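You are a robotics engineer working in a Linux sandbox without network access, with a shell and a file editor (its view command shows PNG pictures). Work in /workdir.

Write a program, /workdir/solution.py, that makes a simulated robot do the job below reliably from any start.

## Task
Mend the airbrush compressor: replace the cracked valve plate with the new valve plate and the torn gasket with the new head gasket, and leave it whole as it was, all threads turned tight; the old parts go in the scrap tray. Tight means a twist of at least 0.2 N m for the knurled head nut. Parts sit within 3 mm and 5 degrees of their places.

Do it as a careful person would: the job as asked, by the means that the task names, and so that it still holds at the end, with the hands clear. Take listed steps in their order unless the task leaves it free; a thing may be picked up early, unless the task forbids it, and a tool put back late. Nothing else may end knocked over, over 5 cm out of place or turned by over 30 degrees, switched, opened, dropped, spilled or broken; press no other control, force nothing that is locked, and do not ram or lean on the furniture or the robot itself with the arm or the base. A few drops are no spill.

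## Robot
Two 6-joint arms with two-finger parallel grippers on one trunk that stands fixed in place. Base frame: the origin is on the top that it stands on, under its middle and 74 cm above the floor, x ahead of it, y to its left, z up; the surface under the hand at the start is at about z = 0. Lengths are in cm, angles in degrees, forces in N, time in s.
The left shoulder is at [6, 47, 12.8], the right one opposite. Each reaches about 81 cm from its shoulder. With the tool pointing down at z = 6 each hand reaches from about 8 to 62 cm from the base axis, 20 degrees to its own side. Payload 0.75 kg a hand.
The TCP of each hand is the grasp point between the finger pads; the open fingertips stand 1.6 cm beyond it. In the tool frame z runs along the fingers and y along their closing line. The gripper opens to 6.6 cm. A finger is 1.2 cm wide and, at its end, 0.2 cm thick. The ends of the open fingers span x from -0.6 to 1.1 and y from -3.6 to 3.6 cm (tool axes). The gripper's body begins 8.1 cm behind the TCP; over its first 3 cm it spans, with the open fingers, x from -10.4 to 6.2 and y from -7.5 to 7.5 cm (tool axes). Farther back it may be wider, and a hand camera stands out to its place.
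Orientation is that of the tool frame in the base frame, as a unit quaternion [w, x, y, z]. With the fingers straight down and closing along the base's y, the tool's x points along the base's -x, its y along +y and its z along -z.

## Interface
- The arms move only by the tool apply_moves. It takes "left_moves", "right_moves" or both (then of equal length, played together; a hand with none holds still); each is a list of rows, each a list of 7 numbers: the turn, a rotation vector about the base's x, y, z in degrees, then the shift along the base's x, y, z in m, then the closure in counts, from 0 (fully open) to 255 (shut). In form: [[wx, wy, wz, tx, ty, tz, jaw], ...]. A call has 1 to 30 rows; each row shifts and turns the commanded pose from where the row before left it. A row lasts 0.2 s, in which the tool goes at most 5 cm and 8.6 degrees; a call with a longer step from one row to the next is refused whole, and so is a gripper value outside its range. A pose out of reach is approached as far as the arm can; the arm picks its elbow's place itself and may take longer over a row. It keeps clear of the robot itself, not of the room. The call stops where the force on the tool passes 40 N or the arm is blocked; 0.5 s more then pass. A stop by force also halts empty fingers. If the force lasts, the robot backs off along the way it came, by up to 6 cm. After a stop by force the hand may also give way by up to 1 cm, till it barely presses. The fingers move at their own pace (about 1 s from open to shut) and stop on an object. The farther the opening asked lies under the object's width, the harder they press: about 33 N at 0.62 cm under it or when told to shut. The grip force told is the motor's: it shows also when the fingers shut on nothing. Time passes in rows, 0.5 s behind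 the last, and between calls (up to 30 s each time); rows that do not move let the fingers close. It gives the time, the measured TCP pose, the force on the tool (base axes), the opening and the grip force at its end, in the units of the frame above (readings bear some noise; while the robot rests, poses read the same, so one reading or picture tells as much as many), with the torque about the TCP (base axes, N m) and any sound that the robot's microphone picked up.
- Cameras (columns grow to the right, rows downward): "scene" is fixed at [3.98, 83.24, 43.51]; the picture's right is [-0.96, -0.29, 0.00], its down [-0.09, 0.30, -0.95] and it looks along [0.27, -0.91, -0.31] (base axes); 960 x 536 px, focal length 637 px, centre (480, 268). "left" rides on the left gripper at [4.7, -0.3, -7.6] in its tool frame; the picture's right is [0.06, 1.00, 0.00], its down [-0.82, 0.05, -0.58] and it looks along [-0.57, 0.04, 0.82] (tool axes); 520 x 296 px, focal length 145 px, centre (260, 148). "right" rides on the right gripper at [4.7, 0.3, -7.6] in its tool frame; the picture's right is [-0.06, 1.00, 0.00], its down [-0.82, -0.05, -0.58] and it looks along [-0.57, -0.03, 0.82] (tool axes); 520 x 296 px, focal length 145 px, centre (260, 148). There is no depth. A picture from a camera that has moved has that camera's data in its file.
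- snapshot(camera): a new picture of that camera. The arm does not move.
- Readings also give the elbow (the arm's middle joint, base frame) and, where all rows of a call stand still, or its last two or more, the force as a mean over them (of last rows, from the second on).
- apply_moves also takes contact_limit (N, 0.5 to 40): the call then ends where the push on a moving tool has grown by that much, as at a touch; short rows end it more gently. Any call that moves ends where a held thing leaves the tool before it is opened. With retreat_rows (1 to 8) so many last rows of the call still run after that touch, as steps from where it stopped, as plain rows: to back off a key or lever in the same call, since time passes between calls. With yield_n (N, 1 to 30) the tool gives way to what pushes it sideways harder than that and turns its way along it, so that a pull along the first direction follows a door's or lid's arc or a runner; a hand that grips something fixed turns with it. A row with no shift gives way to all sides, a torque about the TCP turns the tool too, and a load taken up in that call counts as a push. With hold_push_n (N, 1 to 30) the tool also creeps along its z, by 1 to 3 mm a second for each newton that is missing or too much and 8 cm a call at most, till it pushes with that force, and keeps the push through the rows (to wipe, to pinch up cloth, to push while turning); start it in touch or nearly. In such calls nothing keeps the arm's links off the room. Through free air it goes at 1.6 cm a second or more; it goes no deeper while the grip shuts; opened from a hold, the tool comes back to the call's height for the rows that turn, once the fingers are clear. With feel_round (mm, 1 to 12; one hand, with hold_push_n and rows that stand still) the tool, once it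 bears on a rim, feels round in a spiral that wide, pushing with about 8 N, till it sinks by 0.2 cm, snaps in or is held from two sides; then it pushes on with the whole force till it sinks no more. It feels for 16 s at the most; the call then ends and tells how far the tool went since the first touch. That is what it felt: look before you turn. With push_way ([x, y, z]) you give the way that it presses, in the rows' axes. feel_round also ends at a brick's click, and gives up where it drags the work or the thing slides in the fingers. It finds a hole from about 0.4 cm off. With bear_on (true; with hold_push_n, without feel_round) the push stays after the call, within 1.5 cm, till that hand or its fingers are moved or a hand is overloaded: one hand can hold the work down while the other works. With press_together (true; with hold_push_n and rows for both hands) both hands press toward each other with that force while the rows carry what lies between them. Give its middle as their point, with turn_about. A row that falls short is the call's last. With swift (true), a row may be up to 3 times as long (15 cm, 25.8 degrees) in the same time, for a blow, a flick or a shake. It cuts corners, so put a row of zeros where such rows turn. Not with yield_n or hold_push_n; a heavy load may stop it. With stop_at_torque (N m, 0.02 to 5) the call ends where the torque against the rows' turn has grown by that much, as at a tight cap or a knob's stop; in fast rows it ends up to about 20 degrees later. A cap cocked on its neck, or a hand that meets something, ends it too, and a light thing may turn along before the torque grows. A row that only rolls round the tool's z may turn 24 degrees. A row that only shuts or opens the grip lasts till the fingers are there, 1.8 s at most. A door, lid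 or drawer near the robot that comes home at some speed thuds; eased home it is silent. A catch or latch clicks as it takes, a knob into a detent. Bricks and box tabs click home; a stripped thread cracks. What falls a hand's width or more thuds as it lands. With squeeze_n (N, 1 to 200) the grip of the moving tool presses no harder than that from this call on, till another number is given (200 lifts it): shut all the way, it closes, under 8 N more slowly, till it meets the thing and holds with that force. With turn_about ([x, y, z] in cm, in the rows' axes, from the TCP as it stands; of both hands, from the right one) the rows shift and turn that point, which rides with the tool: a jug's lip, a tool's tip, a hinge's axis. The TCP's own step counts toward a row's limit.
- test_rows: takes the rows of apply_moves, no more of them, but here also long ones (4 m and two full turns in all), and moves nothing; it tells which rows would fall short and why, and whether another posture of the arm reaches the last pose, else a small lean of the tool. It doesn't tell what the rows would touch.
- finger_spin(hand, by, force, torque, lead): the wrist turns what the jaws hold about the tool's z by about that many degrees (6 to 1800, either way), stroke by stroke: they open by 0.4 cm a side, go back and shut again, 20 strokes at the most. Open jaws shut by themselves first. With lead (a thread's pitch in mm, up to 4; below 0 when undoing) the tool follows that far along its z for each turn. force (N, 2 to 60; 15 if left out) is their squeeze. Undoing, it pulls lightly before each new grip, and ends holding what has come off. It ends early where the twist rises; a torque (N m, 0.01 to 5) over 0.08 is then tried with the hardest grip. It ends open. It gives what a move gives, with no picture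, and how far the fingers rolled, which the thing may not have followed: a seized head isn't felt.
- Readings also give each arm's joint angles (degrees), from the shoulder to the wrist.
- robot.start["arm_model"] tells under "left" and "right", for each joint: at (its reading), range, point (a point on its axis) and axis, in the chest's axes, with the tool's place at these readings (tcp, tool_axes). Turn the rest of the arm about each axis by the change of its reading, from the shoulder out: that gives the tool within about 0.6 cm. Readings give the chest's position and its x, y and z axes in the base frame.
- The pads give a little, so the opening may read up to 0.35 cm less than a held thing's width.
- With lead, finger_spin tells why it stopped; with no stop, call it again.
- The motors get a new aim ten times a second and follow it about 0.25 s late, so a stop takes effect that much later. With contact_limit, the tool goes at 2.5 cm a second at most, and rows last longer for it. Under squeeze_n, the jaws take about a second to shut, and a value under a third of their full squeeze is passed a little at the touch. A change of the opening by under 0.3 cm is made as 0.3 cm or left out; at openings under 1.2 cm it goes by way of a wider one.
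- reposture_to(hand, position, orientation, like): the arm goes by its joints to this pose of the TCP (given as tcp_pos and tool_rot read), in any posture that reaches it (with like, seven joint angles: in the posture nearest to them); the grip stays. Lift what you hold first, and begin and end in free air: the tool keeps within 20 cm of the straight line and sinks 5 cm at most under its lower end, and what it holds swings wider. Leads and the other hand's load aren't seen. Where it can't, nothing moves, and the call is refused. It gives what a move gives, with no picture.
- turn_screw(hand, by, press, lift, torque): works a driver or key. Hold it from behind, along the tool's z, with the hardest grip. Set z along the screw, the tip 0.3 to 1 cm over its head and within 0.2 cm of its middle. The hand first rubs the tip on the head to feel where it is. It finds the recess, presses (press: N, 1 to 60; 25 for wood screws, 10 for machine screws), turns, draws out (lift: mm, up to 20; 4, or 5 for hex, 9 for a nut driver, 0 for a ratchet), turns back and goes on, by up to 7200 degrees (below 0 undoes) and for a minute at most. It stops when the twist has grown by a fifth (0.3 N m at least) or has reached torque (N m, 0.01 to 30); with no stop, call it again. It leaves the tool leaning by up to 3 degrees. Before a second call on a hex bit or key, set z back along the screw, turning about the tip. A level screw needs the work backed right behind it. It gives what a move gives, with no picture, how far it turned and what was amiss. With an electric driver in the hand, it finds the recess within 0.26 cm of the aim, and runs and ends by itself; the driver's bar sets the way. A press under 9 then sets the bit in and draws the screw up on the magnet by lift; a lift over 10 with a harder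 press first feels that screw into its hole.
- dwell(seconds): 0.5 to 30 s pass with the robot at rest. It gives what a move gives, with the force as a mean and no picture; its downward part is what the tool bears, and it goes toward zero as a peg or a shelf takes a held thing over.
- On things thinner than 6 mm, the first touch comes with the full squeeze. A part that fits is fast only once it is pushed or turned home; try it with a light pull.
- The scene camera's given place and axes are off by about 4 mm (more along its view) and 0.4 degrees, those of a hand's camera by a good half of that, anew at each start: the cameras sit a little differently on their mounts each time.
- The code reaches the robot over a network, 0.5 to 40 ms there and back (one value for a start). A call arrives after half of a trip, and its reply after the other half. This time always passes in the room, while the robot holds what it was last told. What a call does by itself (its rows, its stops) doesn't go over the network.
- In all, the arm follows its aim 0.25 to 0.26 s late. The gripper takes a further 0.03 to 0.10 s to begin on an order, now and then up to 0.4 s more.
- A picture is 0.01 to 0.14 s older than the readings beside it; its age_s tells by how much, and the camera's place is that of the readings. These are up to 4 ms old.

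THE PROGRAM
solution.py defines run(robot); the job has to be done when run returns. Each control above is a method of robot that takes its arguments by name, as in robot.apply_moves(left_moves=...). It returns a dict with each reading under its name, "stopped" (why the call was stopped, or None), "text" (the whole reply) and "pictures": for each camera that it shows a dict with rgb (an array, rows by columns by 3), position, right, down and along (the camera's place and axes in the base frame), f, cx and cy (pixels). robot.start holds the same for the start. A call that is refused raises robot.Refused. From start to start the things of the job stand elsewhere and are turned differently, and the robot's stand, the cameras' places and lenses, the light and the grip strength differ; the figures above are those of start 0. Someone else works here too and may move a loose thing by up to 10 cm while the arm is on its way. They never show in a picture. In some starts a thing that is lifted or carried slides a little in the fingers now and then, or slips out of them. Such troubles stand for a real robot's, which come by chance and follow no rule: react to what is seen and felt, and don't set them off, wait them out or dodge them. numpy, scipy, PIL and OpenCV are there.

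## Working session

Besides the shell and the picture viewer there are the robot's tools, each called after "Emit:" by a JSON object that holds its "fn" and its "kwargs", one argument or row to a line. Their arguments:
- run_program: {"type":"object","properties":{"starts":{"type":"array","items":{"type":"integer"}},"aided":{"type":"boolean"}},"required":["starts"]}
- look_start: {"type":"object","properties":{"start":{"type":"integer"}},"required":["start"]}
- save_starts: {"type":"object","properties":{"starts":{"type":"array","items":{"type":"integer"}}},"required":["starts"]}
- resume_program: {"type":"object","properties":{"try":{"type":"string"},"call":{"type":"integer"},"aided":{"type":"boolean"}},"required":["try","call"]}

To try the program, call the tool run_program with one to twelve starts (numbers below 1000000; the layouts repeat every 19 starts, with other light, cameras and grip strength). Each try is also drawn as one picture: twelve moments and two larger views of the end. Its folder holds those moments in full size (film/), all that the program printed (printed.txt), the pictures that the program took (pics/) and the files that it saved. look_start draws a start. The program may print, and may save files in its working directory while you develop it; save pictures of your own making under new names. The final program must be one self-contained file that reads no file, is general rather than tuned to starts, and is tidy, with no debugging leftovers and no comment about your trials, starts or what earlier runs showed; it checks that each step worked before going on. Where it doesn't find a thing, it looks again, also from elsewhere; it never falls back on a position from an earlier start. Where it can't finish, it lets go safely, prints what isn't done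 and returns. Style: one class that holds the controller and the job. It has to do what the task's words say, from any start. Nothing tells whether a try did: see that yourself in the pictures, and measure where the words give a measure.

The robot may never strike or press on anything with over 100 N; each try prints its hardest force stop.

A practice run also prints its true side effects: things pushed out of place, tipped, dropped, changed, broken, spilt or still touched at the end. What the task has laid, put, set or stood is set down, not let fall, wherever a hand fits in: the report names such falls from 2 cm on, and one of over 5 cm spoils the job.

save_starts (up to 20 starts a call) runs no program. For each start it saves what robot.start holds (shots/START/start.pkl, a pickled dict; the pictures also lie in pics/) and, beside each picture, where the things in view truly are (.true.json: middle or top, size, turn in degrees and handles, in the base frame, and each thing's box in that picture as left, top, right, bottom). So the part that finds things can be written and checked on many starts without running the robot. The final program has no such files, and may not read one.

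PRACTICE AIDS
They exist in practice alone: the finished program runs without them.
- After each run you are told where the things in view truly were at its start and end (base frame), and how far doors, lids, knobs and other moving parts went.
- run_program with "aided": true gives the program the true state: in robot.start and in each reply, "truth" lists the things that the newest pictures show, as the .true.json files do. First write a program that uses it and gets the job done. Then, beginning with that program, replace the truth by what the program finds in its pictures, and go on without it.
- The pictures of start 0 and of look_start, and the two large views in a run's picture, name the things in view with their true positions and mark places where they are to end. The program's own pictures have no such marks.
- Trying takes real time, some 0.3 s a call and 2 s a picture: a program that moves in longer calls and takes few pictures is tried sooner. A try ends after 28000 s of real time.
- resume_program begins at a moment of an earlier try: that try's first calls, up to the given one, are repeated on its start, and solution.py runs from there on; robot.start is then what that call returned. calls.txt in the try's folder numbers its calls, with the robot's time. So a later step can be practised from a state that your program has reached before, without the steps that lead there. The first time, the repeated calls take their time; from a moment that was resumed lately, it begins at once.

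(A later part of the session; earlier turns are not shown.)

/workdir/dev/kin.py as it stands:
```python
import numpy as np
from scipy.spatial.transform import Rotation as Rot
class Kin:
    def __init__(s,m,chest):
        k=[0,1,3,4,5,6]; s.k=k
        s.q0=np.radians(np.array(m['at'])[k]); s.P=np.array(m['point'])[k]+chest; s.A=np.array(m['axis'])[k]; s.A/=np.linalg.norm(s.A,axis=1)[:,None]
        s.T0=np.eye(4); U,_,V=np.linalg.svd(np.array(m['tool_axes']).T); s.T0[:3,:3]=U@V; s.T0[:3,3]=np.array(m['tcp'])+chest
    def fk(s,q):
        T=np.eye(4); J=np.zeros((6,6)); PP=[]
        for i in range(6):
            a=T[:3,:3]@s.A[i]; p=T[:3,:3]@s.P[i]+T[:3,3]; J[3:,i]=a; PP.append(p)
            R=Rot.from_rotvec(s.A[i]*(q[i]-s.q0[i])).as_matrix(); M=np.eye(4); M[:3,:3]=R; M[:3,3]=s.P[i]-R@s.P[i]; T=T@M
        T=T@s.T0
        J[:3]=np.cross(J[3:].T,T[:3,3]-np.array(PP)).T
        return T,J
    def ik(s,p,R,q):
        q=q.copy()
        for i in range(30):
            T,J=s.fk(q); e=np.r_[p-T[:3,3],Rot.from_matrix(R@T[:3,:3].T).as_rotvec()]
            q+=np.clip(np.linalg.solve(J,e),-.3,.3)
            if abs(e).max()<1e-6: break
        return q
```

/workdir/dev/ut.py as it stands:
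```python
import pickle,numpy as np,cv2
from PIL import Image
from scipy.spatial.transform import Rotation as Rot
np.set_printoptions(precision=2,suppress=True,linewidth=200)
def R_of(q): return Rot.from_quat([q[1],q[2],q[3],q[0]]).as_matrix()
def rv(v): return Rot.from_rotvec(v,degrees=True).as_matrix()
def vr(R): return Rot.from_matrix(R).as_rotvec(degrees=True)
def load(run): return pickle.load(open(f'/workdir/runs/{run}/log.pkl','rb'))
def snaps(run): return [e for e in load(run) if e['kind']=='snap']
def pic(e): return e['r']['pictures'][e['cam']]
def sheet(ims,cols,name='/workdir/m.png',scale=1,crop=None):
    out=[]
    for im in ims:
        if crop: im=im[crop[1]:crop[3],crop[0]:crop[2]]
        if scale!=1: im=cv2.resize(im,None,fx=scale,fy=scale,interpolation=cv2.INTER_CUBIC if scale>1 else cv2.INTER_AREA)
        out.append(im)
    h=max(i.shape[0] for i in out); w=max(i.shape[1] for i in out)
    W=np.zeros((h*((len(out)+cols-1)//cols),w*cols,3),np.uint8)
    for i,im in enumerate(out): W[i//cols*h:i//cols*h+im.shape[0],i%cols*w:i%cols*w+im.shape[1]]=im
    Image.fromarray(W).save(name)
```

View /workdir/m.png

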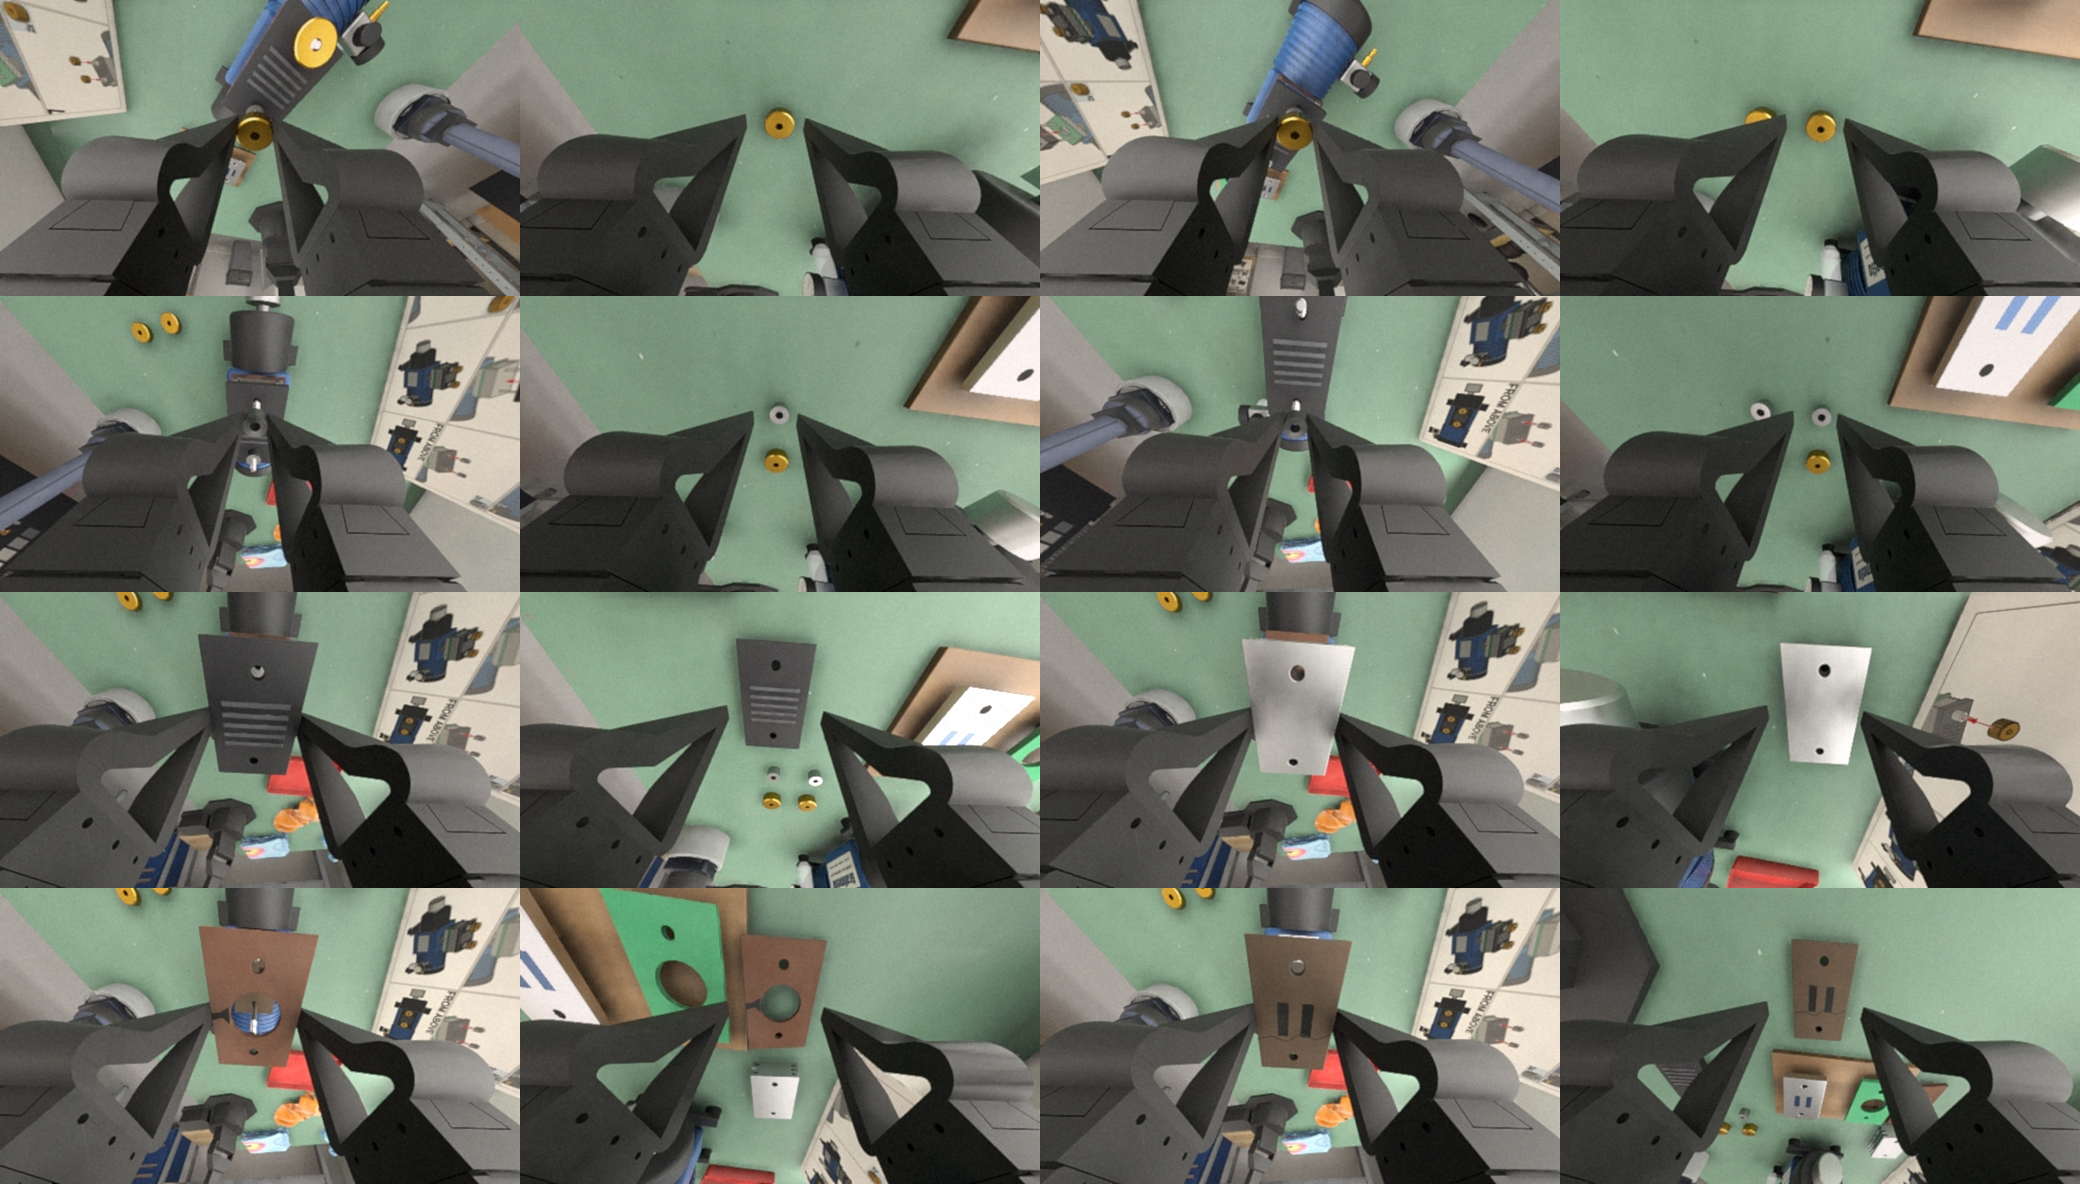

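```bash
cd /workdir/dev; cat > a14.py <<'E'
from ut import *
from kin import Kin
import sys
for run in sys.argv[1:]:
  L=load(run); st=pickle.load(open('/workdir/shots/%s/start.pkl'%run.split('start')[1],'rb'))
  K={h:Kin(st['arm_model'][h],np.array(st['chest position'])) for h in('left','right')}
  prev=None; rows=[]
  for e in L:
    if e['kind']!='move': continue
    h=e['hand']; r=e['r']; k=K[h]; q=np.radians(np.array(r[h+'_joint angles'])[k.k])
    qr=k.ik(np.array(r[h+'_tcp_pos']),R_of(r[h+'_tool_rot']),q); qc=k.ik(*e['cmd'],q)
    if prev is not None: rows.append(np.degrees(np.r_[qr-prev[0],qc-qr,qc-prev[1]]))
    prev=(qr,qc)
  rows=np.array(rows); print(run,len(rows))
  for i in range(76,150): print(i,'dcmd',rows[i,12:15],'moved',rows[i,:5],'lag',rows[i,6:11])
E
python3 a14.py 016_start3
```

```text
016_start3 180
76 dcmd [-0.   -0.06  0.25] moved [ 0.05 -0.03  0.41 -0.29 -0.77] lag [-0.02 -1.56 -0.84  0.2   0.46]
77 dcmd [-0.   -0.06  0.25] moved [ 0.01  0.12 -0.22 -0.04  0.33] lag [-0.03 -1.73 -0.37  0.24 -0.07]
78 dcmd [ 0.    1.87 -7.21] moved [-0.01  0.55 -6.26  0.01  4.9 ] lag [-0.03 -0.41 -1.32  0.23  0.37]
79 dcmd [ 0.2   0.87 -1.26] moved [-0.04  0.97 -1.52  0.12  0.57] lag [ 0.21 -0.51 -1.06  0.1   0.2 ]
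80 dcmd [0.2  0.13 0.02] moved [ 0.01  0.17 -0.26  0.02 -0.03] lag [ 0.41 -0.56 -0.79  0.08  0.08]
81 dcmd [ 0.19 -0.11  0.43] moved [ 0.18 -0.07  0.32 -0.08 -0.5 ] lag [ 0.42 -0.6  -0.68  0.15  0.25]
82 dcmd [ 0.09 -0.34  0.84] moved [ 0.12 -0.02  0.08 -0.   -0.06] lag [ 0.38 -0.92  0.08  0.15 -0.18]
83 dcmd [-0.   -0.34  0.83] moved [-0.02  0.1   0.85  0.05 -0.48] lag [ 0.4  -1.36  0.06  0.11 -0.19]
84 dcmd [-0.01 -0.38  0.89] moved [ 0.02  0.07  1.    0.03 -0.49] lag [ 0.37 -1.81 -0.05  0.08 -0.22]
85 dcmd [-0.03 -0.29  0.74] moved [ 0.01 -0.09  0.63  0.   -0.54] lag [ 0.33 -2.01  0.05  0.08 -0.12]
86 dcmd [-0.03 -0.38  0.88] moved [-0.   -0.37  1.04 -0.02 -0.55] lag [ 0.3  -2.01 -0.11  0.1  -0.07]
87 dcmd [-0.03 -0.13  0.46] moved [ 0.04 -0.21  0.55  0.   -0.35] lag [ 0.24 -1.93 -0.2   0.1  -0.06]
88 dcmd [-0.06 -0.03  0.28] moved [-0.03 -0.19  0.58  0.   -0.39] lag [ 0.22 -1.77 -0.49  0.1   0.08]
89 dcmd [-0.03  0.04  0.17] moved [-0.    0.01 -0.02  0.02 -0.11] lag [ 0.19 -1.74 -0.31  0.09 -0.03]
90 dcmd [-0.03 -0.05  0.32] moved [ 0.03  0.    0.39 -0.02 -0.28] lag [ 0.13 -1.8  -0.37  0.1  -0.02]
91 dcmd [-0.04 -0.07  0.35] moved [-0.    0.    0.02  0.02 -0.13] lag [ 0.09 -1.87 -0.04  0.09 -0.18]
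92 dcmd [-0.05 -0.18  0.54] moved [ 0.03 -0.02  0.64 -0.02 -0.51] lag [ 0.01 -2.02 -0.14  0.11 -0.03]
93 dcmd [-0.07 -0.22  0.6 ] moved [-0.   -0.25  0.65  0.   -0.4 ] lag [-0.06 -1.99 -0.18  0.11 -0.02]
94 dcmd [-0.07 -0.08  0.37] moved [-0.01 -0.07  0.28  0.   -0.21] lag [-0.11 -1.99 -0.09  0.11 -0.1 ]
95 dcmd [ 0.    1.95 -7.33] moved [-0.04  0.17 -5.94  0.03  4.84] lag [-0.08 -0.22 -1.49  0.09  0.44]
96 dcmd [-0.04 -1.04  2.04] moved [-0.    0.09  0.75  0.08 -0.6 ] lag [-0.12 -1.35 -0.2   0.01  0.04]
97 dcmd [-0.07 -1.16  2.23] moved [ 0.06 -0.51  2.03 -0.11 -0.84] lag [-0.24 -2.   -0.    0.12 -0.19]
98 dcmd [-0.08 -0.57  1.2 ] moved [-0.01 -0.62  1.42  0.   -0.8 ] lag [-0.31 -1.95 -0.22  0.12 -0.02]
99 dcmd [-0.07 -0.23  0.63] moved [-0.04 -0.07  0.26 -0.   -0.19] lag [-0.34 -2.11  0.15  0.12 -0.23]
100 dcmd [-0.04 -0.23  0.63] moved [ 0.   -0.3   0.74  0.   -0.44] lag [-0.38 -2.05  0.04  0.12 -0.19]
101 dcmd [-0.04 -0.07  0.35] moved [-0.04 -0.26  0.56 -0.   -0.3 ] lag [-0.38 -1.85 -0.17  0.13 -0.17]
102 dcmd [-0.01  0.08  0.1 ] moved [-0.06  0.07  0.06  0.02 -0.24] lag [-0.33 -1.84 -0.13  0.11 -0.11]
103 dcmd [ 0.02 -0.1   0.4 ] moved [-0.01 -0.03  0.21  0.   -0.18] lag [-0.31 -1.91  0.06  0.11 -0.23]
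104 dcmd [ 0.02 -0.12  0.44] moved [ 0.01 -0.18  0.56  0.   -0.38] lag [-0.3  -1.85 -0.06  0.11 -0.17]
105 dcmd [ 0.02 -0.05  0.32] moved [-0.02  0.01  0.12  0.02 -0.24] lag [-0.26 -1.91  0.14  0.09 -0.2 ]
106 dcmd [ 0.02 -0.16  0.5 ] moved [-0.04 -0.16  0.75  0.08 -0.35] lag [-0.2  -1.91 -0.11  0.01 -0.19]
107 dcmd [0.03 0.02 0.21] moved [-0.01 -0.01  0.   -0.    0.01] lag [-0.17 -1.88  0.09  0.01 -0.42]
108 dcmd [0.04 0.04 0.17] moved [ 0.01 -0.07  0.35 -0.08 -0.52] lag [-0.13 -1.77 -0.08  0.08 -0.11]
109 dcmd [ 0.06 -0.16  0.49] moved [ 0.01 -0.02  0.45 -0.02 -0.31] lag [-0.09 -1.9  -0.04  0.1  -0.14]
110 dcmd [ 0.05 -0.13  0.45] moved [-0.05  0.03  0.23  0.1  -0.14] lag [ 0.   -2.07  0.18  0.   -0.32]
111 dcmd [ 0.06 -0.11  0.41] moved [-0.01 -0.19  0.65 -0.   -0.46] lag [ 0.07 -1.98 -0.07 -0.   -0.16]
112 dcmd [ 0.    1.48 -6.17] moved [ 0.09 -0.1  -4.71 -0.12  4.1 ] lag [-0.02 -0.39 -1.53  0.12  0.43]
113 dcmd [-0.06  1.83 -2.88] moved [-0.01  2.11 -3.83  0.02  1.61] lag [-0.06 -0.68 -0.58  0.11 -0.12]
114 dcmd [-0.06  0.29 -0.25] moved [-0.02  0.34 -0.28  0.   -0.07] lag [-0.1  -0.74 -0.56  0.11 -0.09]
115 dcmd [-0.05 -0.07  0.37] moved [-0.02 -0.05  0.1   0.04 -0.27] lag [-0.13 -0.76 -0.28  0.07 -0.11]
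116 dcmd [-0.04 -0.25  0.67] moved [-0.05  0.    0.57  0.12 -0.56] lag [-0.13 -1.01 -0.18 -0.04  0.02]
117 dcmd [-0.04 -0.41  0.95] moved [ 0.07  0.13  0.91 -0.09 -0.48] lag [-0.23 -1.56 -0.15  0.05 -0.03]
118 dcmd [-0.06 -0.37  0.87] moved [-0.01 -0.12  0.58  0.   -0.46] lag [-0.28 -1.81  0.15  0.05 -0.08]
119 dcmd [-0.05 -0.41  0.93] moved [-0.02 -0.24  1.21  0.04 -0.51] lag [-0.31 -1.98 -0.13  0.01 -0.09]
120 dcmd [-0.05 -0.1   0.4 ] moved [-0.03 -0.16  0.39 -0.   -0.23] lag [-0.34 -1.92 -0.12  0.01 -0.17]
121 dcmd [-0.03 -0.01  0.25] moved [-0.04  0.05  0.23 -0.   -0.28] lag [-0.33 -1.98 -0.1   0.02 -0.13]
122 dcmd [-0.01 -0.12  0.44] moved [-0.03  0.01 -0.04 -0.    0.03] lag [-0.31 -2.11  0.39  0.02 -0.48]
123 dcmd [ 0.02 -0.15  0.48] moved [-0.05 -0.38  1.21 -0.   -0.84] lag [-0.24 -1.88 -0.34  0.02  0.02]
124 dcmd [ 0.05 -0.02  0.26] moved [-0.01  0.04  0.04 -0.   -0.07] lag [-0.18 -1.94 -0.11  0.01 -0.16]
125 dcmd [ 0.06 -0.04  0.3 ] moved [-0.03 -0.23  0.5   0.04 -0.49] lag [-0.09 -1.74 -0.31 -0.03  0.07]
126 dcmd [ 0.07 -0.08  0.38] moved [ 0.01  0.12  0.26 -0.04 -0.16] lag [-0.02 -1.94 -0.2   0.01 -0.07]
127 dcmd [ 0.08 -0.1   0.41] moved [ 0.01 -0.07  0.28 -0.   -0.21] lag [ 0.05 -1.97 -0.07  0.01 -0.17]
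128 dcmd [ 0.07 -0.08  0.37] moved [-0.01  0.07 -0.15 -0.    0.07] lag [ 0.13 -2.12  0.44  0.   -0.53]
129 dcmd [ 0.    1.6  -6.28] moved [ 0.03  0.05 -5.   -0.1   4.12] lag [ 0.1  -0.58 -0.83  0.11  0.03]
130 dcmd [ 0.08  0.41 -0.46] moved [-0.01  0.51 -0.71  0.1   0.33] lag [ 0.19 -0.69 -0.58  0.   -0.24]
131 dcmd [0.06 0.08 0.1 ] moved [ 0.01  0.28 -0.31 -0.04 -0.45] lag [ 0.25 -0.89 -0.18  0.05  0.02]
132 dcmd [ 0.06 -0.57  1.22] moved [ 0.02 -0.16  1.43  0.06 -0.91] lag [ 0.29 -1.29 -0.39 -0.02  0.28]
133 dcmd [ 0.04 -0.52  1.12] moved [ 0.05 -0.05  1.19 -0.13 -0.35] lag [ 0.29 -1.76 -0.46  0.11  0.03]
134 dcmd [ 0.05 -0.17  0.53] moved [-0.01  0.14 -0.08  0.12 -0.04] lag [ 0.34 -2.07  0.15 -0.01 -0.29]
135 dcmd [ 0.02 -0.28  0.71] moved [ 0.1  -0.32  0.89  0.   -0.57] lag [ 0.26 -2.02 -0.03 -0.01 -0.16]
136 dcmd [-0.06 -0.16  0.51] moved [ 0.02 -0.38  0.73  0.   -0.35] lag [ 0.19 -1.8  -0.25 -0.01 -0.16]
137 dcmd [-0.06  0.09  0.08] moved [-0.03 -0.02  0.02  0.12  0.02] lag [ 0.16 -1.69 -0.18 -0.12 -0.35]
138 dcmd [-0.08  0.14 -0.01] moved [ 0.04 -0.09  0.18 -0.35 -0.14] lag [ 0.04 -1.45 -0.37  0.23 -0.35]
139 dcmd [-0.    0.15 -0.02] moved [-0.01 -0.05  0.02  0.09 -0.54] lag [ 0.06 -1.25 -0.42  0.14  0.06]
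140 dcmd [-0.03 -0.25  0.66] moved [ 0.01  0.05  0.49  0.2  -0.27] lag [ 0.02 -1.55 -0.24 -0.06 -0.08]
141 dcmd [-0.09 -0.21  0.59] moved [-0.    0.03  0.73 -0.04 -0.53] lag [-0.07 -1.8  -0.37 -0.02  0.07]
142 dcmd [-0.08 -0.23  0.62] moved [-0.02 -0.14  0.22  0.02 -0.19] lag [-0.13 -1.89  0.04 -0.03 -0.13]
143 dcmd [-0.07 -0.2   0.58] moved [-0.02  0.05  0.29 -0.04 -0.11] lag [-0.18 -2.14  0.33  0.01 -0.4 ]
144 dcmd [-0.05 -0.16  0.5 ] moved [ 0.    0.05  0.11 -0.13 -0.06] lag [-0.24 -2.35  0.72  0.14 -0.68]
145 dcmd [-0.01 -0.14  0.47] moved [-0.01 -0.45  1.28  0.25 -0.91] lag [-0.23 -2.04 -0.09 -0.1  -0.09]
146 dcmd [ 0.    1.84 -7.32] moved [-0.    0.69 -7.25 -0.12  5.84] lag [-0.23 -0.89 -0.16  0.01 -0.46]
147 dcmd [ 0.16  1.3  -2.  ] moved [-0.04  0.97 -1.44  0.02  0.36] lag [-0.03 -0.56 -0.73 -0.01 -0.11]
148 dcmd [ 0.18  0.45 -0.55] moved [ 0.05  0.45 -0.49 -0.    0.04] lag [ 0.1  -0.56 -0.79 -0.01 -0.05]
149 dcmd [0.14 0.   0.23] moved [-0.05 -0.06  0.06  0.17 -0.33] lag [ 0.29 -0.5  -0.62 -0.19  0.04]
```

```bash
cd /workdir/dev; df -h /workdir | tail -1; du -sh /workdir/runs; ls /workdir/runs/010_start0 /workdir/runs/010_start0/pics | head -20; sed -n 1,6p /workdir/runs/010_start0/calls.txt; sed -n 36,42p /workdir/runs/010_start0/calls.txt; python3 -c "
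from ut import *
L=load('010_start0'); print([(i+1,e['kind']) for i,e in enumerate(L[:6])],[(i+1,e['kind']) for i,e in enumerate(L)][35:42])
S=snaps('010_start0')
p=pic(S[15]); print({k:v for k,v in p.items() if k!='rgb'})
sheet([pic(S[i])['rgb'] for i in (0,1,5,6,14,15,16,17,18,19,20,21)],4,scale=4,crop=(200,70,320,170))
"
```

```text
/dev/vda        252G  2.0G   80G   3% /
507M	/workdir/runs
/workdir/runs/010_start0:
calls.txt
film
film.png
log.pkl
pics
printed.txt
solution.py

/workdir/runs/010_start0/pics:
000_left.json
000_left.png
000_right.json
000_right.png
000_scene.json
000_scene.png
011_left.json
011_left.png
051_left.json
051_left.png
1 2.4 s apply_moves
2 3.6 s reposture_to
3 7.0 s apply_moves
4 7.7 s apply_moves
5 8.4 s apply_moves
6 9.2 s apply_moves
36 73.5 s apply_moves
37 77.0 s apply_moves
38 77.9 s apply_moves
39 78.0 s snapshot
40 83.6 s apply_moves
41 85.3 s apply_moves
42 86.1 s apply_moves
[(1, 'move'), (2, 're'), (3, 'move'), (4, 'move'), (5, 'move'), (6, 'move')] [(36, 'move'), (37, 'move'), (38, 'move'), (39, 'snap'), (40, 'move'), (41, 'move'), (42, 'move')]
{'position': array([31.93, 10.22, 29.12]), 'right': array([ 0.97, -0.25, -0.04]), 'down': array([-0.18, -0.81,  0.55]), 'along': array([-0.17, -0.53, -0.83]), 'f': 145.0, 'cx': 260.0, 'cy': 148.0, 'age_s': 0.039}
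```

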